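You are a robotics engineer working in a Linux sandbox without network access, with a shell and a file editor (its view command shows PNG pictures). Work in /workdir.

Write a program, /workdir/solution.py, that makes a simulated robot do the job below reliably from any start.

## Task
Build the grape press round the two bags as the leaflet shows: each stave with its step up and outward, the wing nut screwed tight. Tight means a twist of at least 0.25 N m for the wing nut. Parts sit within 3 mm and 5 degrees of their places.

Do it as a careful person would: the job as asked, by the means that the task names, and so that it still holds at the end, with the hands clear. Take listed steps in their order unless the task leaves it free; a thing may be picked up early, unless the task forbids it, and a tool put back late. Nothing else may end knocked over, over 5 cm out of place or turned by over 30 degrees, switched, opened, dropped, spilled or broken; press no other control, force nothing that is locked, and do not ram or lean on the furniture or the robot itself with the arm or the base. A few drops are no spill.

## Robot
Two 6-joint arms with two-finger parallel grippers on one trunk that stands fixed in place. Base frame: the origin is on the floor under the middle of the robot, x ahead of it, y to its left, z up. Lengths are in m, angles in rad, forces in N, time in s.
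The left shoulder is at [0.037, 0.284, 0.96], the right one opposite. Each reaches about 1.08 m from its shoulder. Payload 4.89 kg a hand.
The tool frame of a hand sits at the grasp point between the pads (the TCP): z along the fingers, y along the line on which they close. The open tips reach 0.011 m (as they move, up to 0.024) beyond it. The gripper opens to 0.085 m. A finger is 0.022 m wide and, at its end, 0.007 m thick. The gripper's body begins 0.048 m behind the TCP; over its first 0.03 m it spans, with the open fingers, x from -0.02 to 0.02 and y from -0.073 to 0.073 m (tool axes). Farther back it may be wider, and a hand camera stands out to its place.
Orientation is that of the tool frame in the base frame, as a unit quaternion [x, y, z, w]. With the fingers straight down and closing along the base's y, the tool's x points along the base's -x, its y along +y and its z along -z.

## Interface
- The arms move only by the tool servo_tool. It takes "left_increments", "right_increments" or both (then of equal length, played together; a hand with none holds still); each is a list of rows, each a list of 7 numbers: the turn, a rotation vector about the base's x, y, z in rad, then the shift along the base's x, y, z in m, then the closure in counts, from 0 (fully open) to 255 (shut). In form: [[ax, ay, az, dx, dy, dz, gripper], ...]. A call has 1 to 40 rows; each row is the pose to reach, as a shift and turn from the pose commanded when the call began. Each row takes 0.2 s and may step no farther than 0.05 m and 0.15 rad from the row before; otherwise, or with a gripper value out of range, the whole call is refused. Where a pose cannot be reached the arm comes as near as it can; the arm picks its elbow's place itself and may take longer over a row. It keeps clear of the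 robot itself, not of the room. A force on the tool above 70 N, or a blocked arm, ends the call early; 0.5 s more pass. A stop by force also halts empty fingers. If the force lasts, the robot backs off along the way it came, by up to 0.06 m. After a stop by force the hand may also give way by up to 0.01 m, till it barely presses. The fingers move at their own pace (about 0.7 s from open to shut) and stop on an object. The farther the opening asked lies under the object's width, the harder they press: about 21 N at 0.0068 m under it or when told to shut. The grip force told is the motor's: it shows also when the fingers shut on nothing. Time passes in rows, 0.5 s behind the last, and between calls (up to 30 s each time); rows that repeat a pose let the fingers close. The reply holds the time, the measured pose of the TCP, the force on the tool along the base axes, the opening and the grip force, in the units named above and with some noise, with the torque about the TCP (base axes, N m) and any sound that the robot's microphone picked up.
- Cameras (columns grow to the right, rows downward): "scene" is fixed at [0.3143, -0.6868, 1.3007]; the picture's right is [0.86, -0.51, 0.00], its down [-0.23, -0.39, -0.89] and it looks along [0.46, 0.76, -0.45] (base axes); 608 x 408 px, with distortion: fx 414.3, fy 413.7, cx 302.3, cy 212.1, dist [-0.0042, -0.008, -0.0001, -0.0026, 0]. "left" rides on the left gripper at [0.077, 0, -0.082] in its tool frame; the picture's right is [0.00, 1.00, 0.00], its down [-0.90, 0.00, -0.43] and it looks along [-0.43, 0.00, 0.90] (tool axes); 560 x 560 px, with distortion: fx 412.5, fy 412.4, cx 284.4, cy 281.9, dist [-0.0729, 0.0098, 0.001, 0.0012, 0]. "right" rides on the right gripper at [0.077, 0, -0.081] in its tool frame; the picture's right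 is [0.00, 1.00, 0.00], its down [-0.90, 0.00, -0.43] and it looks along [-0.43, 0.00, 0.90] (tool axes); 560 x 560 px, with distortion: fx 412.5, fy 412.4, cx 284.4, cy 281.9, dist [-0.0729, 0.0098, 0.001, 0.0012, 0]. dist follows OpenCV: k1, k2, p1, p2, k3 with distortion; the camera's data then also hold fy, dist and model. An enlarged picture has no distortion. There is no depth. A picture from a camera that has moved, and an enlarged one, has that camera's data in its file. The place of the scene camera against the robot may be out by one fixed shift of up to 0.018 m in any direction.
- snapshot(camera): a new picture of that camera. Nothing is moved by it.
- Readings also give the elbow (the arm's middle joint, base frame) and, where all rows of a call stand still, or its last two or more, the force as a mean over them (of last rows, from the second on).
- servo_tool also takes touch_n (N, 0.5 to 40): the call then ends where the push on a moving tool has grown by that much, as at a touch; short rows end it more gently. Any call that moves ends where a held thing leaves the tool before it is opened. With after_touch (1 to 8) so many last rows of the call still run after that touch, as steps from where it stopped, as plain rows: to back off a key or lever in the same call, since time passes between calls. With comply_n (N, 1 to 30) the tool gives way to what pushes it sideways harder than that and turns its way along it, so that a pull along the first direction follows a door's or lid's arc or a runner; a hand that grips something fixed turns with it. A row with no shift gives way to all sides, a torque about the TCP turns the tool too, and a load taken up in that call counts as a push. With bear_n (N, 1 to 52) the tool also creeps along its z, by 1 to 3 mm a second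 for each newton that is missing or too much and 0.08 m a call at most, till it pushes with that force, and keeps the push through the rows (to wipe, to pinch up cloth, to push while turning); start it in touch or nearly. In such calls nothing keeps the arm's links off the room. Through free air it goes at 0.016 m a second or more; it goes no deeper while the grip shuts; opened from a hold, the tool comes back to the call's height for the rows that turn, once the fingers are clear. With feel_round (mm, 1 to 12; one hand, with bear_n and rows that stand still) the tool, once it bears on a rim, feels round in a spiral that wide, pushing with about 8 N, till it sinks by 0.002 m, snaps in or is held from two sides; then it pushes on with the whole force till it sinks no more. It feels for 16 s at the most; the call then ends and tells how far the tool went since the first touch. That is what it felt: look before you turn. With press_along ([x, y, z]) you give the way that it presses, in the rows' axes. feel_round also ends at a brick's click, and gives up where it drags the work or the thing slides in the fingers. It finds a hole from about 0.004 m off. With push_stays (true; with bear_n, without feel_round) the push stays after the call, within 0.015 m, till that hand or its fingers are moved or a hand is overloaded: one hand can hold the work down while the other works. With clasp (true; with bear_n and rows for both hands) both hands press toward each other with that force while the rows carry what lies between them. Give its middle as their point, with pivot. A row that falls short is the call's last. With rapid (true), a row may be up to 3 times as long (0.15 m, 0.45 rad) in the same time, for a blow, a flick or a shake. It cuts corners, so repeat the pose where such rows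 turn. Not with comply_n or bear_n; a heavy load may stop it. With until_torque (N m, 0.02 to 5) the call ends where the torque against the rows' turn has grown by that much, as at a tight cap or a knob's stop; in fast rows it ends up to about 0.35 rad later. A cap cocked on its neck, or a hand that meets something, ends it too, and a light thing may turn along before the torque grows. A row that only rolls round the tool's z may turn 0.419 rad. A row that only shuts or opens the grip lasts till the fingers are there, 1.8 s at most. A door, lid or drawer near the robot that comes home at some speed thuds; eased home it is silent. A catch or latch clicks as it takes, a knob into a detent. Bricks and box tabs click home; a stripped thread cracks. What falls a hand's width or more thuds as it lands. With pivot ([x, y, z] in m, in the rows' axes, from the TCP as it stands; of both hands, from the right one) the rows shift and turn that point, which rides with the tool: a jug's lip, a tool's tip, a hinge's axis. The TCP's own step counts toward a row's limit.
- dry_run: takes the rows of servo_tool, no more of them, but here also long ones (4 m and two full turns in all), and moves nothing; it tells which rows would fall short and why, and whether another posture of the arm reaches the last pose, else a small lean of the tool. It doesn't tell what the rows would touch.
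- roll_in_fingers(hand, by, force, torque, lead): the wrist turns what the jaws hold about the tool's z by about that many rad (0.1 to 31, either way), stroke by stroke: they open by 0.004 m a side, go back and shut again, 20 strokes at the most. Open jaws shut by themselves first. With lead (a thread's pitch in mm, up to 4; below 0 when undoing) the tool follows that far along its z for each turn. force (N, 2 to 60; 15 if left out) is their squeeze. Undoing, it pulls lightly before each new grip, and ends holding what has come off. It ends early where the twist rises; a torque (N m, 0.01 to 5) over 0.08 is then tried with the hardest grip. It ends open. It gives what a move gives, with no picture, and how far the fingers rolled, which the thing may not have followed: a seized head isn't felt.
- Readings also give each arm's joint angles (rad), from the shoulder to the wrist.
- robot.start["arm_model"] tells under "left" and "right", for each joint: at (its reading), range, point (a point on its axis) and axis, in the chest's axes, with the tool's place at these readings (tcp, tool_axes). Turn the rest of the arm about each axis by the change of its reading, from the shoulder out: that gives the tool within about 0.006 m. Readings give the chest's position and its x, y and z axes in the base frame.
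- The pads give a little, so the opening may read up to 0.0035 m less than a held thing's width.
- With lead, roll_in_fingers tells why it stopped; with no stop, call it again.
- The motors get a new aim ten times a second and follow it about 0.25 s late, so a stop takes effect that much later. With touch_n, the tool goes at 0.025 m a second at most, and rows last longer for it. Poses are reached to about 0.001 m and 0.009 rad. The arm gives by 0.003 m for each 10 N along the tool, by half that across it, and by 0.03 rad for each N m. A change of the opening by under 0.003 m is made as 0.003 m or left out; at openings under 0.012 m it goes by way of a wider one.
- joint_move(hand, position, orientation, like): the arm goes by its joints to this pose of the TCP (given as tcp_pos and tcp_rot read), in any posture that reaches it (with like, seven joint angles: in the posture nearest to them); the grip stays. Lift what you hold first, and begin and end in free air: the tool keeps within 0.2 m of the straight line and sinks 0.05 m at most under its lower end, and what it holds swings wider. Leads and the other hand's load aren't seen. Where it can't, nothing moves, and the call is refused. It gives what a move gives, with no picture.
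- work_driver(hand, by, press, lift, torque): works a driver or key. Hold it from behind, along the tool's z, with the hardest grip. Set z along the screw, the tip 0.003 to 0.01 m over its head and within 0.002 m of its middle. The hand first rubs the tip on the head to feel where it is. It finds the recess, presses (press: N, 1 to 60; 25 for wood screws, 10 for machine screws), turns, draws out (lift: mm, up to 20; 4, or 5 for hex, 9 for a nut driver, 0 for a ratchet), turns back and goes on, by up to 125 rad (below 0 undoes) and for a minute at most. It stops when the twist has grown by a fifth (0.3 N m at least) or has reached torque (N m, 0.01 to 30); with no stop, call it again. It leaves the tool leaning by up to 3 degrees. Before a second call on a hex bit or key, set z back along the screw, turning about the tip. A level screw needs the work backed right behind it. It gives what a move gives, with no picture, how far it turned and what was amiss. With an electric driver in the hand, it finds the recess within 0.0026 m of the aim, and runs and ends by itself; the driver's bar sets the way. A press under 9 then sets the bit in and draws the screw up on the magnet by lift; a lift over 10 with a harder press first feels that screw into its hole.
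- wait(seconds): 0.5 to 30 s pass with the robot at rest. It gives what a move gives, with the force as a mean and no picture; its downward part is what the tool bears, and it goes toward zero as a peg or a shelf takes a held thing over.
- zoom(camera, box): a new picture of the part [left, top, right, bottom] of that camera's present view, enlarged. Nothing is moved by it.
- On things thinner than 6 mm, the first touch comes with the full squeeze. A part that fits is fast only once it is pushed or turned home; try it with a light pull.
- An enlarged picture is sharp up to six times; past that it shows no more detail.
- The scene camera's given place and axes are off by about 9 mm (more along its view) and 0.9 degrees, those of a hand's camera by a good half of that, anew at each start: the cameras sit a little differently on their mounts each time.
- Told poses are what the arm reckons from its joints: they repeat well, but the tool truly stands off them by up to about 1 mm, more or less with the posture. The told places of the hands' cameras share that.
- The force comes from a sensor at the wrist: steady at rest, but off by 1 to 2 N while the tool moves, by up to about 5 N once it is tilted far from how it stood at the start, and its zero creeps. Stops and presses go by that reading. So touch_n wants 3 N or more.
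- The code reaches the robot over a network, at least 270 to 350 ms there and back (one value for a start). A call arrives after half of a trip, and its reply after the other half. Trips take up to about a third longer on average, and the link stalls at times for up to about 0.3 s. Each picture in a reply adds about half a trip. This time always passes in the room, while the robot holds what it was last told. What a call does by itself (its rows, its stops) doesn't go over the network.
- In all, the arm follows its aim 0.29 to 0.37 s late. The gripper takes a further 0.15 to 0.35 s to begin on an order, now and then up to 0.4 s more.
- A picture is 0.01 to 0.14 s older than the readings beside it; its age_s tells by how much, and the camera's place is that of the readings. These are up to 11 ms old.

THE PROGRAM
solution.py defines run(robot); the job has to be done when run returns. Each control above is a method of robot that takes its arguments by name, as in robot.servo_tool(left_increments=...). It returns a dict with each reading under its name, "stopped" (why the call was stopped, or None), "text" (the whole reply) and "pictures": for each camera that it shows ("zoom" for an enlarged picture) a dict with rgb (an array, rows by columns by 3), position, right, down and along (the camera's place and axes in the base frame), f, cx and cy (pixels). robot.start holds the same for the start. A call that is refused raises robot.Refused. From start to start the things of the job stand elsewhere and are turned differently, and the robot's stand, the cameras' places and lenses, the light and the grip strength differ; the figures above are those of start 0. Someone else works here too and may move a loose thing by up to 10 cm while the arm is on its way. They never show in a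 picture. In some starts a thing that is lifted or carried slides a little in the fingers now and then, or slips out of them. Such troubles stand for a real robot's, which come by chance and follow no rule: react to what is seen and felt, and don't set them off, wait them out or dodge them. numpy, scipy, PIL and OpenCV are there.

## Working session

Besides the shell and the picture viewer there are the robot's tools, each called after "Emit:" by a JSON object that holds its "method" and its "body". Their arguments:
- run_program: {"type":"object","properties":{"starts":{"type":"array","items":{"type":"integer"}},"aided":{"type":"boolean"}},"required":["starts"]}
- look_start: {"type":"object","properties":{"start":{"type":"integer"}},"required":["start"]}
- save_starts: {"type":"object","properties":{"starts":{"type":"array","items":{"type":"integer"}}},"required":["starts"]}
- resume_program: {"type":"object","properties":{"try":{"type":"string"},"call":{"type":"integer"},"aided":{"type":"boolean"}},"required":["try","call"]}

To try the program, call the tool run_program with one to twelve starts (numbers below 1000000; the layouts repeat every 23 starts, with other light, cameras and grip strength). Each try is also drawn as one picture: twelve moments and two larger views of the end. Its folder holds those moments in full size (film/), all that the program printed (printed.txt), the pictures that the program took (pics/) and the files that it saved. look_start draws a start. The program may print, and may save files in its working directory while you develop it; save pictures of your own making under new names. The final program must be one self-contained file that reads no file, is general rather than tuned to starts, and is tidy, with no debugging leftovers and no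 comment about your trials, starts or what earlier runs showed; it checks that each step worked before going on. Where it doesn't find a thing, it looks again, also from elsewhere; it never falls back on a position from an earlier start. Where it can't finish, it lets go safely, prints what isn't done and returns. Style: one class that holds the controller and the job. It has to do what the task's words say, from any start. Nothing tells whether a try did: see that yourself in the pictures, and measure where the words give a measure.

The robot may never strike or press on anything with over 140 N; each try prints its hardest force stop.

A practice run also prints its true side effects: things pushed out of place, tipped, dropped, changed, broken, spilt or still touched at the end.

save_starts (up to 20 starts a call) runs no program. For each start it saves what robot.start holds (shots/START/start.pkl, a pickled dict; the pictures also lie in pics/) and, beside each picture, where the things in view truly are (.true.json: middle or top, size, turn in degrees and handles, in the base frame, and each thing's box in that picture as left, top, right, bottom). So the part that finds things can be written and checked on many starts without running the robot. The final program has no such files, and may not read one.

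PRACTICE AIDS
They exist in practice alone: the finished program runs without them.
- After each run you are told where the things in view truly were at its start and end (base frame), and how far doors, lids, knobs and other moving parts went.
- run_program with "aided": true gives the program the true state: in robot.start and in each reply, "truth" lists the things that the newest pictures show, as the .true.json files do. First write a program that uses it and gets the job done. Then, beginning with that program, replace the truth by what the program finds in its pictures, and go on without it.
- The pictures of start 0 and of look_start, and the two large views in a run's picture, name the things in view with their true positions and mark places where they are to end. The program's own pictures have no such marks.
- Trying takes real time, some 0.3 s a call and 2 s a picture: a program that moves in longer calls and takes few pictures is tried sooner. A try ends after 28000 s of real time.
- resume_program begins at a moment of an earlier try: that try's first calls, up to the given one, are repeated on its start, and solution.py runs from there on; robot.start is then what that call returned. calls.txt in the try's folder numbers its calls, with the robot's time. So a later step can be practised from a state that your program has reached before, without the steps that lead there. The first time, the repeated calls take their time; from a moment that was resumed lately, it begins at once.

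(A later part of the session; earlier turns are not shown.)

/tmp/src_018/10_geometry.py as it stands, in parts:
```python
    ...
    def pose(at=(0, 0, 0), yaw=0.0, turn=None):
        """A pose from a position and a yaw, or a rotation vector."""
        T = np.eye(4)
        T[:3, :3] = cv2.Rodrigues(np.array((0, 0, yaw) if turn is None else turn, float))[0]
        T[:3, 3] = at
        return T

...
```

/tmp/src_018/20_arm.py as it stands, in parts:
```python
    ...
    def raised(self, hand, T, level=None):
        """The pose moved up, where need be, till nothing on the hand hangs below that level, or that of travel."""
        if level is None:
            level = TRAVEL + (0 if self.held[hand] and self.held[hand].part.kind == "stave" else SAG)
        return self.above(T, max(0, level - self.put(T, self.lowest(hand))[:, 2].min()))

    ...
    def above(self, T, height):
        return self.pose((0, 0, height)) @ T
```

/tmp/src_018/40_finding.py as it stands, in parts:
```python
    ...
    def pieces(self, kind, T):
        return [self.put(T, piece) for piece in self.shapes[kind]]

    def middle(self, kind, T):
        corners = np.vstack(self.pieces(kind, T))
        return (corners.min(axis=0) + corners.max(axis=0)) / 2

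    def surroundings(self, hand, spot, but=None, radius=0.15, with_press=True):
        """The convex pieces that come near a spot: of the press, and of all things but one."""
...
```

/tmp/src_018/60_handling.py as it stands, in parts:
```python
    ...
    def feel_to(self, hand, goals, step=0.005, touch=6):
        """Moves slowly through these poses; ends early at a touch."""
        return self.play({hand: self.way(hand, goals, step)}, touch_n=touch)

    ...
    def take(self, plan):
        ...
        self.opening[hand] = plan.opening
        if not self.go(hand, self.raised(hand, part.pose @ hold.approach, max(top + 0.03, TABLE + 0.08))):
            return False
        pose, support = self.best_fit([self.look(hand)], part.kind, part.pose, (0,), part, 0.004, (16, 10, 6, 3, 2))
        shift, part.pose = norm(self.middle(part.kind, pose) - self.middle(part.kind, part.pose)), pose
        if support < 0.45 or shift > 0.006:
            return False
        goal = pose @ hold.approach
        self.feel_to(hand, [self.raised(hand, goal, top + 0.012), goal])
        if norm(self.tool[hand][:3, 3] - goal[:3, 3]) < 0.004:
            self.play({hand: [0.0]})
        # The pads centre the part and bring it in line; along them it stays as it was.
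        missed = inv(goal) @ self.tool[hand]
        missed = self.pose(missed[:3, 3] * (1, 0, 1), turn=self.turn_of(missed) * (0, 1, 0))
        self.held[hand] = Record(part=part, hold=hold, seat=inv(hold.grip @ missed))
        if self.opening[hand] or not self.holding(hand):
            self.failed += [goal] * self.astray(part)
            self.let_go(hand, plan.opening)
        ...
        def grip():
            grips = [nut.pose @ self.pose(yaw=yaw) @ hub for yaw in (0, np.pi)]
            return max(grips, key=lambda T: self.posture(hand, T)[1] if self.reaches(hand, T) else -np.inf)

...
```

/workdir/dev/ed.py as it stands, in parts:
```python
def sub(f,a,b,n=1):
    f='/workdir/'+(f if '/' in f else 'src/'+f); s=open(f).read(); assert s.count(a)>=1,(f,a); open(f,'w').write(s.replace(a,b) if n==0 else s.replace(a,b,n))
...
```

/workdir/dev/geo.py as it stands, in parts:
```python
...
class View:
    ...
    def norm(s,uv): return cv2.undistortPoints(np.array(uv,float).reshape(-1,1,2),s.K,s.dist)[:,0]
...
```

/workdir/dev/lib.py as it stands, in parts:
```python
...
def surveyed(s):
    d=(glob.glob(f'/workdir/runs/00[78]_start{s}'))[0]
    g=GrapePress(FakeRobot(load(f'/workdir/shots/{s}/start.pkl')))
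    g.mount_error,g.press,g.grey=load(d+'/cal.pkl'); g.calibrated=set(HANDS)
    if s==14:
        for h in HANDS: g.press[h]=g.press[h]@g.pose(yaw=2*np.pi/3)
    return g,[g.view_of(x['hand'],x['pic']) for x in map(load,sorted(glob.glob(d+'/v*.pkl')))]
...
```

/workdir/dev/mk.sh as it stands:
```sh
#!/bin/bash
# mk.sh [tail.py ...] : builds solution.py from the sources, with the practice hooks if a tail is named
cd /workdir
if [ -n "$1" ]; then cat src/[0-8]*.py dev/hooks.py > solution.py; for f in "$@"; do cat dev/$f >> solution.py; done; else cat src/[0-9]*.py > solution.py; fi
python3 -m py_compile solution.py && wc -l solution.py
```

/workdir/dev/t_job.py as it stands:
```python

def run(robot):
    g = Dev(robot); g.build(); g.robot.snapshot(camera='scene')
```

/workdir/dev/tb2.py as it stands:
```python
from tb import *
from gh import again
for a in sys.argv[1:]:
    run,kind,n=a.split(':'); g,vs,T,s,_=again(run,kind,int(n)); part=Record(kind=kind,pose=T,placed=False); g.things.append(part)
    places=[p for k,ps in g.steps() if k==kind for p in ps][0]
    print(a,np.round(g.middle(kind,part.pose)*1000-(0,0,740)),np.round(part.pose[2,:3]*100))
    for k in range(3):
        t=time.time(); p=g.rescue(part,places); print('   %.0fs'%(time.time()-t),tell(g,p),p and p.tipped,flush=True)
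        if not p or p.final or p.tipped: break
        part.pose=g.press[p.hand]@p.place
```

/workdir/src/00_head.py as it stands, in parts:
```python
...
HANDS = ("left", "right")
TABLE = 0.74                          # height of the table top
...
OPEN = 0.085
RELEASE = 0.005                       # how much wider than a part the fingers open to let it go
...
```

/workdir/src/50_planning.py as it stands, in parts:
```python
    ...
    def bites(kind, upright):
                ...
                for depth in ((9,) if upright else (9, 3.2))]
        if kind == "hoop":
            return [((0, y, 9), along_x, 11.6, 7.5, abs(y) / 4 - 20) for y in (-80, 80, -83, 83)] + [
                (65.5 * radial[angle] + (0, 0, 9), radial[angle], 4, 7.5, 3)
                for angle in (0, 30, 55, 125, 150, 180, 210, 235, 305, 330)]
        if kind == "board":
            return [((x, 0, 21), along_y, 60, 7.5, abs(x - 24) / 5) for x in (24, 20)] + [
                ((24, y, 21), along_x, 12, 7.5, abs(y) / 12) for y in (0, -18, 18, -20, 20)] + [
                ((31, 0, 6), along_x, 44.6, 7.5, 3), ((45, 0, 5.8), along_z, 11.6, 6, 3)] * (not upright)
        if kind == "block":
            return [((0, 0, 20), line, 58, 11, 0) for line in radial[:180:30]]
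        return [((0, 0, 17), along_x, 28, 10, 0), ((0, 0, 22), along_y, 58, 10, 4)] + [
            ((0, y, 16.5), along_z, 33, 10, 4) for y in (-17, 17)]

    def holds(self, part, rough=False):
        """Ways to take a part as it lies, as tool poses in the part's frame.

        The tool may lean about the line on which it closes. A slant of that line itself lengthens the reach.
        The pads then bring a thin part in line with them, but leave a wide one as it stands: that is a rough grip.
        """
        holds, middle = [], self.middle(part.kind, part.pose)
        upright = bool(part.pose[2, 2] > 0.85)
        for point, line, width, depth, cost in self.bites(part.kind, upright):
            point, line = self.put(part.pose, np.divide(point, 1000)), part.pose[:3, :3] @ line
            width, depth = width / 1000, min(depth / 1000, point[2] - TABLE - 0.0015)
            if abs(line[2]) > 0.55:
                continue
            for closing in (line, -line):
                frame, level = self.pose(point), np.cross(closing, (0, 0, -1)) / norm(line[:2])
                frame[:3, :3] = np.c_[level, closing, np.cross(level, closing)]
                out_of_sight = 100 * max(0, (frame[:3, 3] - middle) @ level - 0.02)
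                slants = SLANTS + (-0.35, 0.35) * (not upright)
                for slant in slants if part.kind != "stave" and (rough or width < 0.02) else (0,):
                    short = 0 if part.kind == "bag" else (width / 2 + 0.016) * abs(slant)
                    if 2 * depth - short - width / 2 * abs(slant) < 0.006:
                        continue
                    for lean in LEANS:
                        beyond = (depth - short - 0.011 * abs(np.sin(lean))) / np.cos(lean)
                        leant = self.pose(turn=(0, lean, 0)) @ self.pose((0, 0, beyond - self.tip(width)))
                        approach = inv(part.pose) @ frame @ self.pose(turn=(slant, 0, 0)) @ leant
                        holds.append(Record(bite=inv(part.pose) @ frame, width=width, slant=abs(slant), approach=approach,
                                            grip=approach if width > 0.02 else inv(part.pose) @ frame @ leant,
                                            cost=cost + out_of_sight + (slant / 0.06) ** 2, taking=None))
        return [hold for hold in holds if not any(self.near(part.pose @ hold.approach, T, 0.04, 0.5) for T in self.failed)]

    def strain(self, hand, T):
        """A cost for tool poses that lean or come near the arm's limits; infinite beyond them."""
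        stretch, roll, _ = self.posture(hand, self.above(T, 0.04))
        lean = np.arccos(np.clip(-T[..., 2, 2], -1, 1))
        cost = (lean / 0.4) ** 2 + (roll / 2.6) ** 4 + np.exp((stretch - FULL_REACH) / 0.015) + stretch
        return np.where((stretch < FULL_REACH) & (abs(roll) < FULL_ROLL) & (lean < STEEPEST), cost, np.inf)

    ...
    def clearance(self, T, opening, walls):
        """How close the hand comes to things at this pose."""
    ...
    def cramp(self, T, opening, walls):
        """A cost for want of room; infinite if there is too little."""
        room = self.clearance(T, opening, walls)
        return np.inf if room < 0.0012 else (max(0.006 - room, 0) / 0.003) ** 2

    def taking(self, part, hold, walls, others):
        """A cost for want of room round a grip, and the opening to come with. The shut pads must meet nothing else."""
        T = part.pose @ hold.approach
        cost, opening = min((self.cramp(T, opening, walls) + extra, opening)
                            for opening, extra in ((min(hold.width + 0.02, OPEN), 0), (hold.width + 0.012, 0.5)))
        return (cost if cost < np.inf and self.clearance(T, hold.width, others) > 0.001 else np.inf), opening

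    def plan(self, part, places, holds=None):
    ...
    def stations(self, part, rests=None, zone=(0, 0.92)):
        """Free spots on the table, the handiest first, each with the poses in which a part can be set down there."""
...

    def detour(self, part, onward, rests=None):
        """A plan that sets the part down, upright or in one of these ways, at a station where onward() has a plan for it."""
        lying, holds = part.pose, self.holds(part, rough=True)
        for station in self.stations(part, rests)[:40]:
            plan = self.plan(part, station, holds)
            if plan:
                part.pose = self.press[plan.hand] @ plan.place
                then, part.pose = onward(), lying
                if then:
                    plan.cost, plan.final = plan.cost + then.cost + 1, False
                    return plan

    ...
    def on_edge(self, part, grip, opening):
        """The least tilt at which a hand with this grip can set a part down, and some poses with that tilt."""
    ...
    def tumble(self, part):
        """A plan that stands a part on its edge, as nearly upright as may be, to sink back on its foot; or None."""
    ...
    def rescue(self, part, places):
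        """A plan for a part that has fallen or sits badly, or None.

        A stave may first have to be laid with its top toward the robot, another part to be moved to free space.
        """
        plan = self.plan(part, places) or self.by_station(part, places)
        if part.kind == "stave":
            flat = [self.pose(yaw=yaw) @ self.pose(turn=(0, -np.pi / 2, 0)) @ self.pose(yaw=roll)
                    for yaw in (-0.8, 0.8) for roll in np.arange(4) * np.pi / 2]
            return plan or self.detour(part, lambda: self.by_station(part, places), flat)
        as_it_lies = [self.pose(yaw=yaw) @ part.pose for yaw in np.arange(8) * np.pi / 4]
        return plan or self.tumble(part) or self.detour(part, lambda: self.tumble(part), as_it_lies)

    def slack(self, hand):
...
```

```bash
cd /workdir/dev; export OMP_NUM_THREADS=1; cat > /tmp/e2.py <<'E'
from ed import *
f='50_planning.py'
sub(f,'''                ((31, 0, 6), along_x, 44.6, 7.5, 3), ((45, 0, 5.8), along_z, 11.6, 6, 3)] * (not upright)
''','''                ((31, 0, 6), along_x, 44.6, 7.5, 3), ((45, 0, 5.8), along_z, 11.6, 6, 3),
                ((12.5, 0, 5.8), along_z, 11.6, 3.7, 4)] * (not upright)
''')
sub(f,'if abs(line[2]) > 0.55:','if abs(line[2]) > 0.87:')
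E
PYTHONPATH=. python3 /tmp/e2.py
timeout 560 python3 tb2.py 018_46:board:315 018_47:board:549 > /tmp/t1.txt 2>&1 & timeout 560 python3 tb2.py 018_58:board:300 018_58:board:339 018_53:board:386; wait; cat /tmp/t1.txt
```

```text
018_58:board:300 [ 713. -339.   24.] [-67.  18. -72.]
   13s none None
018_46:board:315 [ 951. -275.   17.] [-56.   0. -83.]
   264s none None
018_47:board:549 [ 710. -354.   22.] [ 86.   0. -50.]
   3s right cost 14.2 bite [20.  0. 21.] lean 46 slant 0 open 80 -> at [ 706. -542.   38.] tilt 18 up [31. -0. 95.] lean 56 closing 0 final False True
```

```bash
cd /workdir/dev; export OMP_NUM_THREADS=1; cat > fb.py <<'E'
from tb import *
import collections
g,vs=surveyed(0); g.things=[]
def rest(kind,up,yaw,at):
    up=np.array(up,float)/norm(up); ax=np.cross(up,(0,0,1)); T=g.pose(yaw=yaw)@g.pose(turn=ax/norm(ax)*np.arccos(up[2]))
    T=g.pose(np.r_[at,0]-g.middle(kind,T))@T
    return g.above(T,TABLE-np.vstack(g.pieces(kind,T))[:,2].min())
if __name__=='__main__':
  for yaw in np.arange(8)*np.pi/4:
    part=Record(kind='board',pose=rest('board',(-56,0,-83),yaw,(0.78,-0.3)),placed=False); g.things=[part]
    walls=g.walls(g.surroundings("left",part.pose[:3,3],radius=0.28)); c=collections.defaultdict(lambda:[0,0,0,9])
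    for h in g.holds(part,True):
        k=(tuple(np.round(h.bite[:3,3]*1000).astype(int).tolist()),round(h.width*1000)); c[k][0]+=1
        if any(np.isfinite(g.strain(hand,part.pose@h.approach)) for hand in HANDS):
            c[k][1]+=1
            if g.taking(part,h,walls,[])[0]<np.inf:
                c[k][2]+=1; c[k][3]=min(c[k][3],round(float(g.on_edge(part,h.grip,h.width+0.02*h.slant+RELEASE)[0]),2))
    print('%.0f'%np.degrees(np.arctan2(part.pose[1,0],part.pose[0,0])),{k:v for k,v in c.items() if v[2] or k[0][0]==12})
E
timeout 500 python3 fb.py
```

```text
180 {((31, 0, 6), 45): [126, 122, 18, 1.92]}
-135 {((31, 0, 6), 45): [126, 114, 18, 1.92]}
-90 {((31, 0, 6), 45): [126, 92, 14, 1.92]}
-45 {((31, 0, 6), 45): [126, 92, 18, 1.92]}
-0 {((31, 0, 6), 45): [126, 92, 18, 1.92]}
45 {((31, 0, 6), 45): [126, 84, 18, 1.92]}
90 {((31, 0, 6), 45): [126, 102, 14, 1.92], ((12, 0, 6), 12): [42, 18, 0, 9]}
135 {((31, 0, 6), 45): [126, 120, 18, 1.92]}
```

```bash
cd /workdir/dev; export OMP_NUM_THREADS=1; cat > /tmp/e3.py <<'E'
from ed import *
f='50_planning.py'
sub(f,'''        The pads then bring a thin part in line with them, but leave a wide one as it stands: that is a rough grip.
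''','''        The pads then bring a thin part in line with them, but leave a wide one as it stands: that is a rough grip.
        Where one finger has to go under the part, the hand comes down short of it and then moves in.
''')
sub(f,'''                continue
            for closing in (line, -line):
''','''                continue
            before = self.pose((0, 0, -2 * depth - 0.005)) if abs(line[2]) > 0.6 else np.eye(4)
            for closing in (line, -line):
''')
sub(f,'''                                            grip=approach if width > 0.02 else inv(part.pose) @ frame @ leant,
                                            cost=cost + out_of_sight + (slant / 0.06) ** 2, taking=None))
''','''                                            grip=approach if width > 0.02 else inv(part.pose) @ frame @ leant,
                                            cost=cost + out_of_sight + (slant / 0.06) ** 2, before=before, taking=None))
''')
sub(f,'''        cost, opening = min((self.cramp(T, opening, walls) + extra, opening)
                            for opening, extra in ((min(hold.width + 0.02, OPEN), 0), (hold.width + 0.012, 0.5)))
        return (cost if cost < np.inf and self.clearance(T, hold.width, others) > 0.001 else np.inf), opening
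''','''        cost, opening = min((self.cramp(T @ hold.before, opening, walls) + extra, opening)
                            for opening, extra in ((min(hold.width + 0.02, OPEN), 0), (hold.width + 0.012, 0.5)))
        free = cost < np.inf and all(self.clearance(T, width, others) > 0.001 for width in (hold.width, opening))
        return (cost if free else np.inf), opening
''')
sub(f,'def detour(self, part, onward, rests=None):','def detour(self, part, onward, rests=None, stride=1):')
sub(f,'''        for station in self.stations(part, rests)[:40]:
            plan = self.plan(part, station, holds)
            if plan:
                part.pose''','''        for station in self.stations(part, rests)[:40:stride]:
            plan = self.plan(part, station, holds)
            if plan:
                part.pose''')
sub(f,'''        as_it_lies = [self.pose(yaw=yaw) @ part.pose for yaw in np.arange(8) * np.pi / 4]
        return plan or self.tumble(part) or self.detour(part, lambda: self.tumble(part), as_it_lies)
''','''        plan = plan or self.tumble(part)
        for yaw in (0, 0.8, -0.8, 1.6, -1.6, 2.4, -2.4, np.pi):
            plan = plan or self.detour(part, lambda: self.tumble(part), [self.pose(yaw=yaw) @ part.pose], 10)
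        return plan
''')
sub('60_handling.py','''        self.feel_to(hand, [self.raised(hand, goal, top + 0.012), goal])
''','''        self.feel_to(hand, [self.raised(hand, goal @ hold.before, top + 0.012), goal @ hold.before, goal])
''')
E
PYTHONPATH=. python3 /tmp/e3.py; sed -i 's/k\[0\]\[0\]==12/k[0][0] in (12,13)/' fb.py; timeout 100 python3 fb.py
timeout 460 python3 tb2.py 018_46:board:315 018_47:board:549 018_46:bag:40 > /tmp/t1.txt 2>&1 & timeout 460 python3 tb2.py 018_58:board:300 018_58:board:339 018_53:board:386; wait; cat /tmp/t1.txt
```

```text
180 {((31, 0, 6), 45): [126, 122, 18, 1.92], ((13, 0, 6), 12): [42, 0, 0, 9]}
-135 {((31, 0, 6), 45): [126, 114, 18, 1.92], ((13, 0, 6), 12): [42, 2, 2, 0.6]}
-90 {((31, 0, 6), 45): [126, 92, 14, 1.92], ((13, 0, 6), 12): [42, 18, 18, 0.6]}
-45 {((31, 0, 6), 45): [126, 92, 18, 1.92], ((13, 0, 6), 12): [42, 18, 18, 0.6]}
-0 {((31, 0, 6), 45): [126, 92, 18, 1.92], ((13, 0, 6), 12): [42, 18, 18, 0.6]}
45 {((31, 0, 6), 45): [126, 84, 18, 1.92], ((13, 0, 6), 12): [42, 18, 18, 0.6]}
90 {((31, 0, 6), 45): [126, 102, 14, 1.92], ((12, 0, 6), 12): [42, 18, 18, 0.6]}
135 {((31, 0, 6), 45): [126, 120, 18, 1.92], ((13, 0, 6), 12): [42, 10, 10, 0.6]}
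018_58:board:300 [ 713. -339.   24.] [-67.  18. -72.]
   4s right cost 16.8 bite [12.  0.  6.] lean 46 slant -46 open 32 -> at [ 795. -300.   40.] tilt 34 up [-53.  18.  83.] lean 56 closing 56 final False True
018_58:board:339 [ 718. -347.   17.] [-56.   0. -83.]
   4s right cost 16.7 bite [13.  0.  6.] lean 56 slant -56 open 32 -> at [ 702. -327.   40.] tilt 34 up [-56.   0.  83.] lean 56 closing 56 final False True
018_53:board:386 [ 813. -416.   22.] [100.  -0.   0.]
   1s right cost 11.0 bite [45.  0.  6.] lean 0 slant 0 open 32 -> at [ 693. -492.   36.] tilt 34 up [56. -0. 83.] lean 56 closing 56 final False True
018_46:board:315 [ 951. -275.   17.] [-56.   0. -83.]
   10s right cost 30.5 bite [31. -0.  6.] lean 27 slant 27 open 65 -> at [ 853. -427.   35.] tilt 146 up [-56.   0. -83.] lean 27 closing 27 final False False
   4s right cost 17.8 bite [12.  0.  6.] lean 57 slant -56 open 32 -> at [ 792. -451.   41.] tilt 34 up [-55.  14.  83.] lean 56 closing 56 final False True
018_47:board:549 [ 710. -354.   22.] [ 86.   0. -50.]
   4s right cost 14.2 bite [20.  0. 21.] lean 46 slant 0 open 80 -> at [ 706. -542.   38.] tilt 18 up [31. -0. 95.] lean 56 closing 0 final False True
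```

```bash
cd /workdir/dev; export OMP_NUM_THREADS=1; timeout 300 python3 mock.py 8 > /tmp/m1.txt 2>&1 & timeout 300 python3 mock.py 14 19; wait; cat /tmp/m1.txt; cd ..; rm -rf /tmp/src_019; cp -r src /tmp/src_019; dev/mk.sh t_job.py
```

```text
The press is built and the wing nut is tight.
start 14 sim 758 s calls 323 real 59 s in press 19
The press is built and the wing nut is tight.
start 19 sim 745 s calls 317 real 52 s in press 19
The press is built and the wing nut is tight.
start 8 sim 793 s calls 335 real 57 s in press 19
1634 solution.py
```

Emit:
{"method": "run_program", "body": {"starts": [81,82,83,84,85,86,87,88,69,70,71,72]}}

```text
start 81: the program ran to its end; ended at 927 s after 378 calls; force stops 0; side effects: none; picture: runs/019_start81/film.png
truly, at the start (base frame, m): grape bag middle [0.869, -0.095, 0.774], turned -160.0 degrees; grape bag middle [0.848, -0.434, 0.774], turned -38.0 degrees; basket stave middle [0.751, 0.409, 0.8], turned 180.0 degrees; basket stave middle [0.751, 0.373, 0.8], turned 180.0 degrees; basket stave middle [0.751, 0.337, 0.8], turned 180.0 degrees; basket stave middle [0.75, 0.301, 0.8], turned 180.0 degrees; basket stave middle [0.75, 0.265, 0.8], turned 180.0 degrees; basket stave middle [0.75, 0.229, 0.8], turned 180.0 degrees; basket stave middle [0.665, -0.042, 0.8], turned 14.0 degrees; basket stave middle [0.673, -0.077, 0.8], turned 14.0 degrees; basket stave middle [0.682, -0.112, 0.8], turned 14.0 degrees; basket stave middle [0.69, -0.147, 0.8], turned 14.0 degrees; basket stave middle [0.699, -0.182, 0.8], turned 14.0 degrees; basket stave middle [0.707, -0.217, 0.8], turned 14.0 degrees; iron hoop middle [0.908, 0.397, 0.748], turned -176.0 degrees; half round board middle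 [0.859, -0.245, 0.754], turned 177.0 degrees
truly, at the end (base frame, m): grape bag middle [0.82, 0.05, 0.808], turned -90.0 degrees; grape bag middle [0.76, 0.05, 0.808], turned 90.0 degrees; basket stave middle [0.729, 0.05, 0.828], turned -90.0 degrees; basket stave middle [0.737, 0.081, 0.828], turned -120.0 degrees; basket stave middle [0.759, 0.103, 0.828], turned -150.0 degrees; basket stave middle [0.79, 0.111, 0.828], turned -180.0 degrees; basket stave middle [0.82, 0.103, 0.828], turned 150.0 degrees; basket stave middle [0.851, 0.05, 0.828], turned 90.0 degrees; basket stave middle [0.79, -0.011, 0.828], turned 0.0 degrees; basket stave middle [0.82, -0.003, 0.828], turned 30.0 degrees; basket stave middle [0.843, 0.08, 0.828], turned 120.0 degrees; basket stave middle [0.843, 0.02, 0.828], turned 60.0 degrees; basket stave middle [0.737, 0.019, 0.828], turned -60.0 degrees; basket stave middle [0.76, -0.003, 0.828], turned -30.0 degrees; iron hoop middle [0.79, 0.05, 0.867], turned 90.0 degrees; half round board middle [0.821, 0.05, 0.856], turned -90.0 degrees
The press is built and the wing nut is tight.

start 82: the program ran to its end; ended at 1018 s after 418 calls; force stops 0; side effects: none; picture: runs/019_start82/film.png
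truly, at the start (base frame, m): grape bag middle [0.938, -0.056, 0.774], turned 135.0 degrees; grape bag middle [0.903, -0.346, 0.774], turned -96.0 degrees; basket stave middle [0.75, 0.421, 0.8], turned 155.0 degrees; basket stave middle [0.735, 0.389, 0.8], turned 155.0 degrees; basket stave middle [0.72, 0.356, 0.8], turned 155.0 degrees; basket stave middle [0.704, 0.323, 0.8], turned 155.0 degrees; basket stave middle [0.689, 0.291, 0.8], turned 155.0 degrees; basket stave middle [0.674, 0.258, 0.8], turned 155.0 degrees; basket stave middle [0.818, -0.075, 0.8], turned -13.0 degrees; basket stave middle [0.81, -0.11, 0.8], turned -13.0 degrees; basket stave middle [0.802, -0.145, 0.8], turned -13.0 degrees; basket stave middle [0.795, -0.18, 0.8], turned -13.0 degrees; basket stave middle [0.787, -0.215, 0.8], turned -13.0 degrees; basket stave middle [0.779, -0.25, 0.8], turned -13.0 degrees; iron hoop middle [0.997, 0.384, 0.748], turned 0.0 degrees; half round board middle [0.805, -0.451, 0.754], turned 104.0 degrees
truly, at the end (base frame, m): grape bag middle [0.759, 0.05, 0.808], turned 90.0 degrees; grape bag middle [0.82, 0.05, 0.808], turned -88.0 degrees; basket stave middle [0.738, 0.08, 0.828], turned -120.0 degrees; basket stave middle [0.759, 0.103, 0.828], turned -150.0 degrees; basket stave middle [0.79, 0.111, 0.828], turned -180.0 degrees; basket stave middle [0.821, 0.103, 0.828], turned 150.0 degrees; basket stave middle [0.843, 0.08, 0.828], turned 120.0 degrees; basket stave middle [0.851, 0.05, 0.828], turned 90.0 degrees; basket stave middle [0.79, -0.011, 0.828], turned 0.0 degrees; basket stave middle [0.82, -0.003, 0.828], turned 30.0 degrees; basket stave middle [0.842, 0.019, 0.828], turned 60.0 degrees; basket stave middle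 [0.729, 0.05, 0.828], turned -90.0 degrees; basket stave middle [0.737, 0.019, 0.828], turned -60.0 degrees; basket stave middle [0.759, -0.003, 0.828], turned -30.0 degrees; iron hoop middle [0.791, 0.05, 0.867], turned -90.0 degrees; half round board middle [0.759, 0.049, 0.856], turned 90.0 degrees
The press is built and the wing nut is tight.

start 83: the program ran to its end; ended at 853 s after 352 calls; force stops 0; side effects: none; picture: runs/019_start83/film.png
truly, at the start (base frame, m): grape bag middle [0.73, -0.11, 0.774], turned 90.0 degrees; grape bag middle [0.97, -0.24, 0.774], turned 172.0 degrees; basket stave middle [0.793, 0.547, 0.8], turned 171.0 degrees; basket stave middle [0.787, 0.512, 0.8], turned 171.0 degrees; basket stave middle [0.781, 0.476, 0.8], turned 171.0 degrees; basket stave middle [0.776, 0.441, 0.8], turned 171.0 degrees; basket stave middle [0.77, 0.405, 0.8], turned 171.0 degrees; basket stave middle [0.764, 0.37, 0.8], turned 171.0 degrees; basket stave middle [0.791, 0.014, 0.8], turned 2.0 degrees; basket stave middle [0.792, -0.022, 0.8], turned 2.0 degrees; basket stave middle [0.794, -0.058, 0.8], turned 2.0 degrees; basket stave middle [0.795, -0.094, 0.8], turned 2.0 degrees; basket stave middle [0.797, -0.13, 0.8], turned 2.0 degrees; basket stave middle [0.798, -0.166, 0.8], turned 2.0 degrees; iron hoop middle [0.993, 0.424, 0.748], turned -93.0 degrees; half round board middle [0.68, 0.246, 0.754], turned -85.0 degrees
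truly, at the end (base frame, m): grape bag middle [0.76, 0.15, 0.808], turned 89.0 degrees; grape bag middle [0.821, 0.15, 0.808], turned -90.0 degrees; basket stave middle [0.737, 0.18, 0.828], turned -120.0 degrees; basket stave middle [0.76, 0.203, 0.828], turned -150.0 degrees; basket stave middle [0.79, 0.211, 0.828], turned -180.0 degrees; basket stave middle [0.82, 0.203, 0.828], turned 150.0 degrees; basket stave middle [0.843, 0.181, 0.828], turned 120.0 degrees; basket stave middle [0.851, 0.15, 0.828], turned 90.0 degrees; basket stave middle [0.79, 0.089, 0.828], turned 0.0 degrees; basket stave middle [0.82, 0.097, 0.828], turned 30.0 degrees; basket stave middle [0.843, 0.12, 0.828], turned 60.0 degrees; basket stave middle [0.729, 0.15, 0.828], turned -91.0 degrees; basket stave middle [0.737, 0.119, 0.828], turned -60.0 degrees; basket stave middle [0.76, 0.097, 0.828], turned -30.0 degrees; iron hoop middle [0.791, 0.149, 0.867], turned -91.0 degrees; half round board middle [0.821, 0.15, 0.856], turned -90.0 degrees
The press is built and the wing nut is tight.

start 84: the program ran to its end; ended at 879 s after 359 calls; force stops 0; side effects: none; picture: runs/019_start84/film.png
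truly, at the start (base frame, m): grape bag middle [0.937, 0.092, 0.774], turned 21.0 degrees; grape bag middle [0.908, -0.052, 0.774], turned -80.0 degrees; basket stave middle [0.779, 0.492, 0.8], turned 179.0 degrees; basket stave middle [0.778, 0.456, 0.8], turned 179.0 degrees; basket stave middle [0.778, 0.42, 0.8], turned 179.0 degrees; basket stave middle [0.777, 0.384, 0.8], turned 179.0 degrees; basket stave middle [0.777, 0.348, 0.8], turned 179.0 degrees; basket stave middle [0.776, 0.312, 0.8], turned 179.0 degrees; basket stave middle [0.651, 0.086, 0.8], turned 7.0 degrees; basket stave middle [0.655, 0.05, 0.8], turned 7.0 degrees; basket stave middle [0.659, 0.014, 0.8], turned 7.0 degrees; basket stave middle [0.664, -0.021, 0.8], turned 7.0 degrees; basket stave middle [0.668, -0.057, 0.8], turned 7.0 degrees; basket stave middle [0.673, -0.093, 0.8], turned 7.0 degrees; iron hoop middle [0.967, 0.459, 0.748], turned 130.0 degrees; half round board middle [0.8, -0.206, 0.754], turned 155.0 degrees
truly, at the end (base frame, m): grape bag middle [0.82, 0.15, 0.808], turned -91.0 degrees; grape bag middle [0.759, 0.15, 0.808], turned 90.0 degrees; basket stave middle [0.729, 0.15, 0.828], turned -90.0 degrees; basket stave middle [0.737, 0.18, 0.828], turned -121.0 degrees; basket stave middle [0.76, 0.202, 0.828], turned -150.0 degrees; basket stave middle [0.79, 0.211, 0.828], turned 180.0 degrees; basket stave middle [0.843, 0.18, 0.828], turned 120.0 degrees; basket stave middle [0.851, 0.15, 0.828], turned 90.0 degrees; basket stave middle [0.79, 0.089, 0.828], turned 0.0 degrees; basket stave middle [0.821, 0.097, 0.828], turned 30.0 degrees; basket stave middle [0.843, 0.119, 0.828], turned 60.0 degrees; basket stave middle [0.82, 0.203, 0.828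], turned 150.0 degrees; basket stave middle [0.737, 0.12, 0.828], turned -60.0 degrees; basket stave middle [0.759, 0.097, 0.828], turned -30.0 degrees; iron hoop middle [0.79, 0.149, 0.867], turned -90.0 degrees; half round board middle [0.759, 0.15, 0.856], turned 90.0 degrees
The press is built and the wing nut is tight.

start 85: the program ran to its end; ended at 1127 s after 496 calls; force stops 0; side effects: none; picture: runs/019_start85/film.png
truly, at the start (base frame, m): grape bag middle [0.948, -0.124, 0.774], turned 37.0 degrees; grape bag middle [0.797, -0.403, 0.774], turned -101.0 degrees; basket stave middle [0.726, 0.358, 0.8], turned -161.0 degrees; basket stave middle [0.738, 0.324, 0.8], turned -161.0 degrees; basket stave middle [0.75, 0.29, 0.8], turned -161.0 degrees; basket stave middle [0.761, 0.256, 0.8], turned -161.0 degrees; basket stave middle [0.773, 0.222, 0.8], turned -161.0 degrees; basket stave middle [0.784, 0.187, 0.8], turned -161.0 degrees; basket stave middle [0.849, -0.091, 0.8], turned -1.0 degrees; basket stave middle [0.848, -0.127, 0.8], turned -1.0 degrees; basket stave middle [0.847, -0.163, 0.8], turned -1.0 degrees; basket stave middle [0.846, -0.199, 0.8], turned -1.0 degrees; basket stave middle [0.845, -0.235, 0.8], turned -1.0 degrees; basket stave middle [0.845, -0.271, 0.8], turned -1.0 degrees; iron hoop middle [0.933, 0.233, 0.748], turned -3.0 degrees; half round board middle [0.713, -0.33, 0.754], turned 87.0 degrees
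truly, at the end (base frame, m): grape bag middle [0.759, -0.001, 0.808], turned 89.0 degrees; grape bag middle [0.82, 0.0, 0.808], turned -90.0 degrees; basket stave middle [0.737, 0.03, 0.828], turned -120.0 degrees; basket stave middle [0.759, 0.053, 0.828], turned -150.0 degrees; basket stave middle [0.79, 0.061, 0.828], turned 180.0 degrees; basket stave middle [0.82, 0.053, 0.828], turned 150.0 degrees; basket stave middle [0.843, 0.031, 0.828], turned 120.0 degrees; basket stave middle [0.851, 0.0, 0.828], turned 90.0 degrees; basket stave middle [0.654, -0.034, 0.752], turned -108.0 degrees; basket stave middle [0.79, -0.061, 0.828], turned 0.0 degrees; basket stave middle [0.82, -0.053, 0.828], turned 30.0 degrees; basket stave middle [0.843, -0.031, 0.828], turned 60.0 degrees; basket stave middle [0.73, 0.0, 0.828], turned -90.0 degrees; basket stave middle [0.737, -0.031, 0.828], turned -60.0 degrees; iron hoop middle [0.933, 0.233, 0.748], turned -3.0 degrees; half round board middle [0.713, -0.33, 0.754], turned 87.0 degrees
Not done: 1 x stave, 1 x hoop, 2 x board, 1 x block, 1 x nut, tightening the wing nut

start 86: the program ran to its end; ended at 845 s after 342 calls; force stops 0; side effects: none; picture: runs/019_start86/film.png
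truly, at the start (base frame, m): grape bag middle [0.904, -0.096, 0.774], turned 165.0 degrees; grape bag middle [0.758, -0.438, 0.774], turned 163.0 degrees; basket stave middle [0.736, 0.442, 0.8], turned 174.0 degrees; basket stave middle [0.732, 0.406, 0.8], turned 174.0 degrees; basket stave middle [0.729, 0.37, 0.8], turned 174.0 degrees; basket stave middle [0.726, 0.334, 0.8], turned 174.0 degrees; basket stave middle [0.722, 0.298, 0.8], turned 174.0 degrees; basket stave middle [0.719, 0.263, 0.8], turned 174.0 degrees; basket stave middle [0.794, -0.12, 0.8], turned 3.0 degrees; basket stave middle [0.796, -0.156, 0.8], turned 3.0 degrees; basket stave middle [0.798, -0.192, 0.8], turned 3.0 degrees; basket stave middle [0.799, -0.228, 0.8], turned 3.0 degrees; basket stave middle [0.801, -0.264, 0.8], turned 3.0 degrees; basket stave middle [0.803, -0.3, 0.8], turned 3.0 degrees; iron hoop middle [0.92, 0.448, 0.748], turned 120.0 degrees; half round board middle [0.705, -0.159, 0.754], turned 85.0 degrees
truly, at the end (base frame, m): grape bag middle [0.82, 0.049, 0.808], turned -90.0 degrees; grape bag middle [0.76, 0.05, 0.808], turned 90.0 degrees; basket stave middle [0.738, 0.08, 0.828], turned -120.0 degrees; basket stave middle [0.759, 0.103, 0.828], turned -150.0 degrees; basket stave middle [0.79, 0.111, 0.828], turned -180.0 degrees; basket stave middle [0.82, 0.103, 0.828], turned 150.0 degrees; basket stave middle [0.843, 0.08, 0.828], turned 120.0 degrees; basket stave middle [0.851, 0.05, 0.828], turned 90.0 degrees; basket stave middle [0.79, -0.011, 0.828], turned 0.0 degrees; basket stave middle [0.82, -0.003, 0.828], turned 30.0 degrees; basket stave middle [0.843, 0.019, 0.828], turned 60.0 degrees; basket stave middle [0.729, 0.05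, 0.828], turned -90.0 degrees; basket stave middle [0.737, 0.02, 0.828], turned -59.0 degrees; basket stave middle [0.759, -0.003, 0.828], turned -30.0 degrees; iron hoop middle [0.79, 0.051, 0.867], turned 90.0 degrees; half round board middle [0.759, 0.049, 0.856], turned 90.0 degrees
The press is built and the wing nut is tight.

start 87: the program ran to its end; ended at 836 s after 340 calls; force stops 0; side effects: none; picture: runs/019_start87/film.png
truly, at the start (base frame, m): grape bag middle [0.959, 0.098, 0.774], turned 147.0 degrees; grape bag middle [0.82, -0.377, 0.774], turned -179.0 degrees; basket stave middle [0.729, 0.431, 0.8], turned -163.0 degrees; basket stave middle [0.739, 0.397, 0.8], turned -163.0 degrees; basket stave middle [0.749, 0.363, 0.8], turned -163.0 degrees; basket stave middle [0.76, 0.328, 0.8], turned -163.0 degrees; basket stave middle [0.77, 0.294, 0.8], turned -163.0 degrees; basket stave middle [0.781, 0.259, 0.8], turned -163.0 degrees; basket stave middle [0.822, -0.126, 0.8], turned 17.0 degrees; basket stave middle [0.832, -0.161, 0.8], turned 17.0 degrees; basket stave middle [0.843, -0.196, 0.8], turned 17.0 degrees; basket stave middle [0.853, -0.23, 0.8], turned 17.0 degrees; basket stave middle [0.863, -0.265, 0.8], turned 17.0 degrees; basket stave middle [0.873, -0.299, 0.8], turned 17.0 degrees; iron hoop middle [0.95, 0.363, 0.748], turned -18.0 degrees; half round board middle [0.962, -0.026, 0.754], turned 75.0 degrees
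truly, at the end (base frame, m): grape bag middle [0.76, 0.05, 0.808], turned 90.0 degrees; grape bag middle [0.821, 0.05, 0.808], turned -90.0 degrees; basket stave middle [0.737, 0.081, 0.828], turned -120.0 degrees; basket stave middle [0.759, 0.103, 0.828], turned -150.0 degrees; basket stave middle [0.79, 0.11, 0.828], turned -180.0 degrees; basket stave middle [0.821, 0.103, 0.828], turned 150.0 degrees; basket stave middle [0.843, 0.08, 0.828], turned 120.0 degrees; basket stave middle [0.851, 0.05, 0.828], turned 89.0 degrees; basket stave middle [0.79, -0.011, 0.828], turned 0.0 degrees; basket stave middle [0.82, -0.003, 0.828], turned 30.0 degrees; basket stave middle [0.843, 0.019, 0.828], turned 59.0 degrees; basket stave middle [0.729, 0.05, 0.828], turned -90.0 degrees; basket stave middle [0.737, 0.019, 0.828], turned -60.0 degrees; basket stave middle [0.759, -0.003, 0.828], turned -30.0 degrees; iron hoop middle [0.79, 0.05, 0.867], turned -90.0 degrees; half round board middle [0.759, 0.05, 0.856], turned 90.0 degrees
The press is built and the wing nut is tight.

start 88: the program ran to its end; ended at 2026 s after 977 calls; force stops 0; side effects: sk half0 on the floor; picture: runs/019_start88/film.png
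truly, at the start (base frame, m): grape bag middle [1.013, -0.277, 0.774], turned 95.0 degrees; grape bag middle [0.903, -0.06, 0.774], turned 140.0 degrees; basket stave middle [0.774, 0.377, 0.8], turned -179.0 degrees; basket stave middle [0.775, 0.341, 0.8], turned -179.0 degrees; basket stave middle [0.776, 0.305, 0.8], turned -179.0 degrees; basket stave middle [0.776, 0.269, 0.8], turned -179.0 degrees; basket stave middle [0.777, 0.233, 0.8], turned -179.0 degrees; basket stave middle [0.778, 0.197, 0.8], turned -179.0 degrees; basket stave middle [0.861, -0.17, 0.8], turned -31.0 degrees; basket stave middle [0.843, -0.201, 0.8], turned -31.0 degrees; basket stave middle [0.825, -0.232, 0.8], turned -31.0 degrees; basket stave middle [0.806, -0.263, 0.8], turned -31.0 degrees; basket stave middle [0.788, -0.294, 0.8], turned -31.0 degrees; basket stave middle [0.77, -0.325, 0.8], turned -31.0 degrees; iron hoop middle [1.015, 0.415, 0.748], turned 0.0 degrees; half round board middle [0.667, -0.059, 0.754], turned 80.0 degrees
truly, at the end (base frame, m): grape bag middle [0.76, 0.05, 0.808], turned 90.0 degrees; basket stave middle [0.737, 0.08, 0.828], turned -120.0 degrees; basket stave middle [0.76, 0.102, 0.828], turned -150.0 degrees; basket stave middle [0.79, 0.111, 0.828], turned -180.0 degrees; basket stave middle [0.82, 0.103, 0.828], turned 150.0 degrees; basket stave middle [0.729, 0.05, 0.828], turned -90.0 degrees; basket stave middle [0.737, 0.019, 0.828], turned -60.0 degrees; basket stave middle [0.759, -0.003, 0.828], turned -30.0 degrees; iron hoop middle [0.79, 0.05, 0.867], turned -90.0 degrees; half round board middle [0.261, -0.312, 0.011], turned -117.0 degrees; thrust block middle [0.666, 0.171, 0.755], turned 76.0 degrees; wing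 nut middle [0.876, 0.158, 0.756], turned -19.0 degrees
Not done: 1 x board, 1 x block, 1 x nut, tightening the wing nut

start 69: the program ran to its end; ended at 813 s after 334 calls; force stops 0; side effects: none; picture: runs/019_start69/film.png
truly, at the start (base frame, m): grape bag middle [0.88, -0.099, 0.774], turned 61.0 degrees; grape bag middle [0.928, 0.025, 0.774], turned -91.0 degrees; basket stave middle [0.777, 0.506, 0.8], turned 177.0 degrees; basket stave middle [0.775, 0.47, 0.8], turned 177.0 degrees; basket stave middle [0.774, 0.434, 0.8], turned 177.0 degrees; basket stave middle [0.772, 0.398, 0.8], turned 177.0 degrees; basket stave middle [0.77, 0.362, 0.8], turned 177.0 degrees; basket stave middle [0.769, 0.326, 0.8], turned 177.0 degrees; basket stave middle [0.771, -0.021, 0.8], turned -2.0 degrees; basket stave middle [0.77, -0.057, 0.8], turned -2.0 degrees; basket stave middle [0.768, -0.093, 0.8], turned -2.0 degrees; basket stave middle [0.767, -0.129, 0.8], turned -2.0 degrees; basket stave middle [0.766, -0.165, 0.8], turned -2.0 degrees; basket stave middle [0.764, -0.201, 0.8], turned -2.0 degrees; iron hoop middle [0.907, 0.526, 0.748], turned -83.0 degrees; half round board middle [0.672, -0.031, 0.754], turned -138.0 degrees
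truly, at the end (base frame, m): grape bag middle [0.759, 0.15, 0.808], turned 89.0 degrees; grape bag middle [0.821, 0.15, 0.808], turned -90.0 degrees; basket stave middle [0.737, 0.18, 0.828], turned -120.0 degrees; basket stave middle [0.759, 0.203, 0.828], turned -151.0 degrees; basket stave middle [0.79, 0.211, 0.828], turned 180.0 degrees; basket stave middle [0.82, 0.203, 0.828], turned 150.0 degrees; basket stave middle [0.843, 0.181, 0.828], turned 121.0 degrees; basket stave middle [0.851, 0.15, 0.828], turned 90.0 degrees; basket stave middle [0.79, 0.089, 0.828], turned 0.0 degrees; basket stave middle [0.821, 0.097, 0.828], turned 30.0 degrees; basket stave middle [0.842, 0.12, 0.828], turned 60.0 degrees; basket stave middle [0.729, 0.15, 0.828], turned -90.0 degrees; basket stave middle [0.737, 0.119, 0.828], turned -60.0 degrees; basket stave middle [0.759, 0.097, 0.828], turned -30.0 degrees; iron hoop middle [0.789, 0.15, 0.867], turned 90.0 degrees; half round board middle [0.821, 0.15, 0.856], turned -90.0 degrees
The press is built and the wing nut is tight.

start 70: the program ran to its end; ended at 854 s after 343 calls; force stops 0; side effects: none; picture: runs/019_start70/film.png
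truly, at the start (base frame, m): grape bag middle [0.83, -0.075, 0.774], turned 2.0 degrees; grape bag middle [0.89, -0.345, 0.774], turned 63.0 degrees; basket stave middle [0.76, 0.403, 0.8], turned -179.0 degrees; basket stave middle [0.76, 0.367, 0.8], turned -179.0 degrees; basket stave middle [0.761, 0.331, 0.8], turned -179.0 degrees; basket stave middle [0.762, 0.295, 0.8], turned -179.0 degrees; basket stave middle [0.762, 0.259, 0.8], turned -179.0 degrees; basket stave middle [0.763, 0.223, 0.8], turned -179.0 degrees; basket stave middle [0.775, -0.135, 0.8], turned 0.0 degrees; basket stave middle [0.775, -0.171, 0.8], turned 0.0 degrees; basket stave middle [0.775, -0.207, 0.8], turned 0.0 degrees; basket stave middle [0.775, -0.243, 0.8], turned 0.0 degrees; basket stave middle [0.775, -0.279, 0.8], turned 0.0 degrees; basket stave middle [0.775, -0.315, 0.8], turned 0.0 degrees; iron hoop middle [1.014, 0.386, 0.748], turned -84.0 degrees; half round board middle [0.691, -0.166, 0.754], turned -122.0 degrees
truly, at the end (base frame, m): grape bag middle [0.821, 0.05, 0.808], turned -90.0 degrees; grape bag middle [0.76, 0.05, 0.808], turned 89.0 degrees; basket stave middle [0.737, 0.08, 0.828], turned -120.0 degrees; basket stave middle [0.76, 0.103, 0.828], turned -151.0 degrees; basket stave middle [0.79, 0.111, 0.828], turned 180.0 degrees; basket stave middle [0.821, 0.103, 0.828], turned 150.0 degrees; basket stave middle [0.843, 0.08, 0.828], turned 120.0 degrees; basket stave middle [0.851, 0.05, 0.828], turned 89.0 degrees; basket stave middle [0.79, -0.011, 0.828], turned 0.0 degrees; basket stave middle [0.82, -0.003, 0.828], turned 30.0 degrees; basket stave middle [0.843, 0.019, 0.828], turned 60.0 degrees; basket stave middle [0.729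, 0.05, 0.828], turned -91.0 degrees; basket stave middle [0.737, 0.019, 0.828], turned -60.0 degrees; basket stave middle [0.76, -0.003, 0.828], turned -30.0 degrees; iron hoop middle [0.79, 0.05, 0.867], turned -90.0 degrees; half round board middle [0.82, 0.049, 0.856], turned -90.0 degrees
The press is built and the wing nut is tight.

start 71: the program ran to its end; ended at 808 s after 332 calls; force stops 0; side effects: none; picture: runs/019_start71/film.png
truly, at the start (base frame, m): grape bag middle [0.957, 0.042, 0.774], turned 51.0 degrees; grape bag middle [0.868, -0.363, 0.774], turned -26.0 degrees; basket stave middle [0.775, 0.415, 0.8], turned 180.0 degrees; basket stave middle [0.775, 0.379, 0.8], turned 180.0 degrees; basket stave middle [0.775, 0.343, 0.8], turned 180.0 degrees; basket stave middle [0.775, 0.307, 0.8], turned 180.0 degrees; basket stave middle [0.775, 0.271, 0.8], turned 180.0 degrees; basket stave middle [0.775, 0.235, 0.8], turned 180.0 degrees; basket stave middle [0.791, -0.089, 0.8], turned 0.0 degrees; basket stave middle [0.791, -0.125, 0.8], turned 0.0 degrees; basket stave middle [0.791, -0.161, 0.8], turned 0.0 degrees; basket stave middle [0.79, -0.197, 0.8], turned 0.0 degrees; basket stave middle [0.79, -0.233, 0.8], turned 0.0 degrees; basket stave middle [0.79, -0.269, 0.8], turned 0.0 degrees; iron hoop middle [0.93, 0.44, 0.748], turned -51.0 degrees; half round board middle [0.954, -0.172, 0.754], turned 63.0 degrees
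truly, at the end (base frame, m): grape bag middle [0.76, 0.049, 0.808], turned 89.0 degrees; grape bag middle [0.821, 0.049, 0.808], turned -90.0 degrees; basket stave middle [0.737, 0.08, 0.828], turned -120.0 degrees; basket stave middle [0.76, 0.102, 0.828], turned -150.0 degrees; basket stave middle [0.79, 0.111, 0.828], turned 180.0 degrees; basket stave middle [0.82, 0.103, 0.828], turned 150.0 degrees; basket stave middle [0.843, 0.081, 0.828], turned 120.0 degrees; basket stave middle [0.851, 0.05, 0.828], turned 90.0 degrees; basket stave middle [0.79, -0.011, 0.828], turned 0.0 degrees; basket stave middle [0.82, -0.003, 0.828], turned 29.0 degrees; basket stave middle [0.843, 0.019, 0.828], turned 60.0 degrees; basket stave middle [0.729, 0.05, 0.828], turned -90.0 degrees; basket stave middle [0.737, 0.019, 0.828], turned -60.0 degrees; basket stave middle [0.76, -0.003, 0.828], turned -30.0 degrees; iron hoop middle [0.79, 0.05, 0.867], turned -90.0 degrees; half round board middle [0.759, 0.05, 0.856], turned 90.0 degrees
The press is built and the wing nut is tight.

start 72: the program ran to its end; ended at 902 s after 368 calls; force stops 0; side effects: none; picture: runs/019_start72/film.png
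truly, at the start (base frame, m): grape bag middle [0.832, -0.049, 0.774], turned -159.0 degrees; grape bag middle [1.015, -0.245, 0.774], turned 34.0 degrees; basket stave middle [0.802, 0.46, 0.8], turned 170.0 degrees; basket stave middle [0.796, 0.425, 0.8], turned 170.0 degrees; basket stave middle [0.79, 0.389, 0.8], turned 170.0 degrees; basket stave middle [0.783, 0.354, 0.8], turned 170.0 degrees; basket stave middle [0.777, 0.318, 0.8], turned 170.0 degrees; basket stave middle [0.771, 0.283, 0.8], turned 170.0 degrees; basket stave middle [0.711, -0.035, 0.8], turned 8.0 degrees; basket stave middle [0.717, -0.07, 0.8], turned 8.0 degrees; basket stave middle [0.722, -0.106, 0.8], turned 8.0 degrees; basket stave middle [0.727, -0.142, 0.8], turned 8.0 degrees; basket stave middle [0.732, -0.177, 0.8], turned 8.0 degrees; basket stave middle [0.737, -0.213, 0.8], turned 8.0 degrees; iron hoop middle [0.965, 0.492, 0.748], turned -175.0 degrees; half round board middle [0.669, 0.062, 0.754], turned 173.0 degrees
truly, at the end (base frame, m): grape bag middle [0.821, 0.149, 0.808], turned -90.0 degrees; grape bag middle [0.759, 0.149, 0.808], turned 90.0 degrees; basket stave middle [0.76, 0.202, 0.828], turned -150.0 degrees; basket stave middle [0.79, 0.21, 0.828], turned 180.0 degrees; basket stave middle [0.82, 0.203, 0.828], turned 150.0 degrees; basket stave middle [0.843, 0.18, 0.828], turned 120.0 degrees; basket stave middle [0.851, 0.15, 0.828], turned 90.0 degrees; basket stave middle [0.821, 0.097, 0.828], turned 30.0 degrees; basket stave middle [0.79, 0.089, 0.828], turned 0.0 degrees; basket stave middle [0.843, 0.119, 0.828], turned 60.0 degrees; basket stave middle [0.737, 0.18, 0.828], turned -121.0 degrees; basket stave middle [0.729,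 0.15, 0.828], turned -90.0 degrees; basket stave middle [0.737, 0.119, 0.828], turned -60.0 degrees; basket stave middle [0.76, 0.097, 0.828], turned -30.0 degrees; iron hoop middle [0.79, 0.148, 0.867], turned -90.0 degrees; half round board middle [0.82, 0.15, 0.856], turned -90.0 degrees
The press is built and the wing nut is tight.
```

```bash
cd /workdir; python3 dev/ev.py 019 | tr -d '\n' | sed -e 's/== /\n== /g' -e 's/ \+/ /g' -e 's/T[a-z][a-z]#[0-9]* OK //g' | cut -c1-1400; echo; grep -h "^TIGHT" runs/019_start*/log.txt | cut -c1-100
```

```text
== 69 Tnu#244
== 70 Tnu#250
== 71 Tnu#244
== 72 Tho#193 Tho#207 x v219 ho(899 588 8)up(0 -0 100) Tnu#278
== 81 Tst#98 unseated unseated Tnu#280
== 82 Tst#73 Tbo#268 DROP#275 Tnu#321
== 83 Tba#35 x Tnu#257
== 84 Tst#106 unseated unseated Tnu#263
== 85 Tba#22 x Tst#57 DROP#64 v75 st(931 -127 5)up(-100 -0 0) v86 st(930 -126 5)up(99 12 6) Tst#94 DROP#102 ? v124 st(761 -208 5)up(100 -0 0) drag#272(-8 29) v287 st(925 -97 5)up(-100 -0 0) drag#295- v305 st(925 -97 5)up(-100 -0 0) drag#313(-8 29) v328 st(920 -70 4)up(-99 -11 2) drag#336- v346 st(920 -70 5)up(-100 -0 0) Tst#354 Tst#365 DROP#371 v382 st(739 -197 5)up(-100 -0 0) Tst#401 Tst#412 DROP#418 v429 st(707 -191 5)up(100 -0 -0) Tst#448 Tst#459 x v475 st(656 -34 13)up(0 100 0)
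== 86 Tnu#244
== 87 Tnu#252
== 88 Tba#36 Tbo#218 DROP#224 ? ?

TIGHT True [0.23, 0.2, 0.29, 0.28, 0.28, 0.47]
TIGHT True [0.3, 0.36, 0.36, 0.35, 0.35, 0.44]
TIGHT True [0.14, 0.14, 0.06, 0.06, 0.06, 0.38]
TIGHT True [0.28, 0.34, 0.15, 0.17, 0.26, 0.47]
TIGHT True [0.14, 0.08, 0.08, 0.1, 0.31, 0.38]
TIGHT True [0.19, 0.08, 0.08, 0.21, 0.31, 0.51]
TIGHT True [-0.04, 0.24, 0.27, 0.19, 0.24, 0.44]
TIGHT True [0.22, 0.32, 0.32, 0.32, 0.32, 0.48]
TIGHT True [0.13, 0.21, 0.21, 0.35, 0.35, 0.43]
TIGHT True [0.17, 0.17, 0.08, 0.08, 0.24, 0.4]
```

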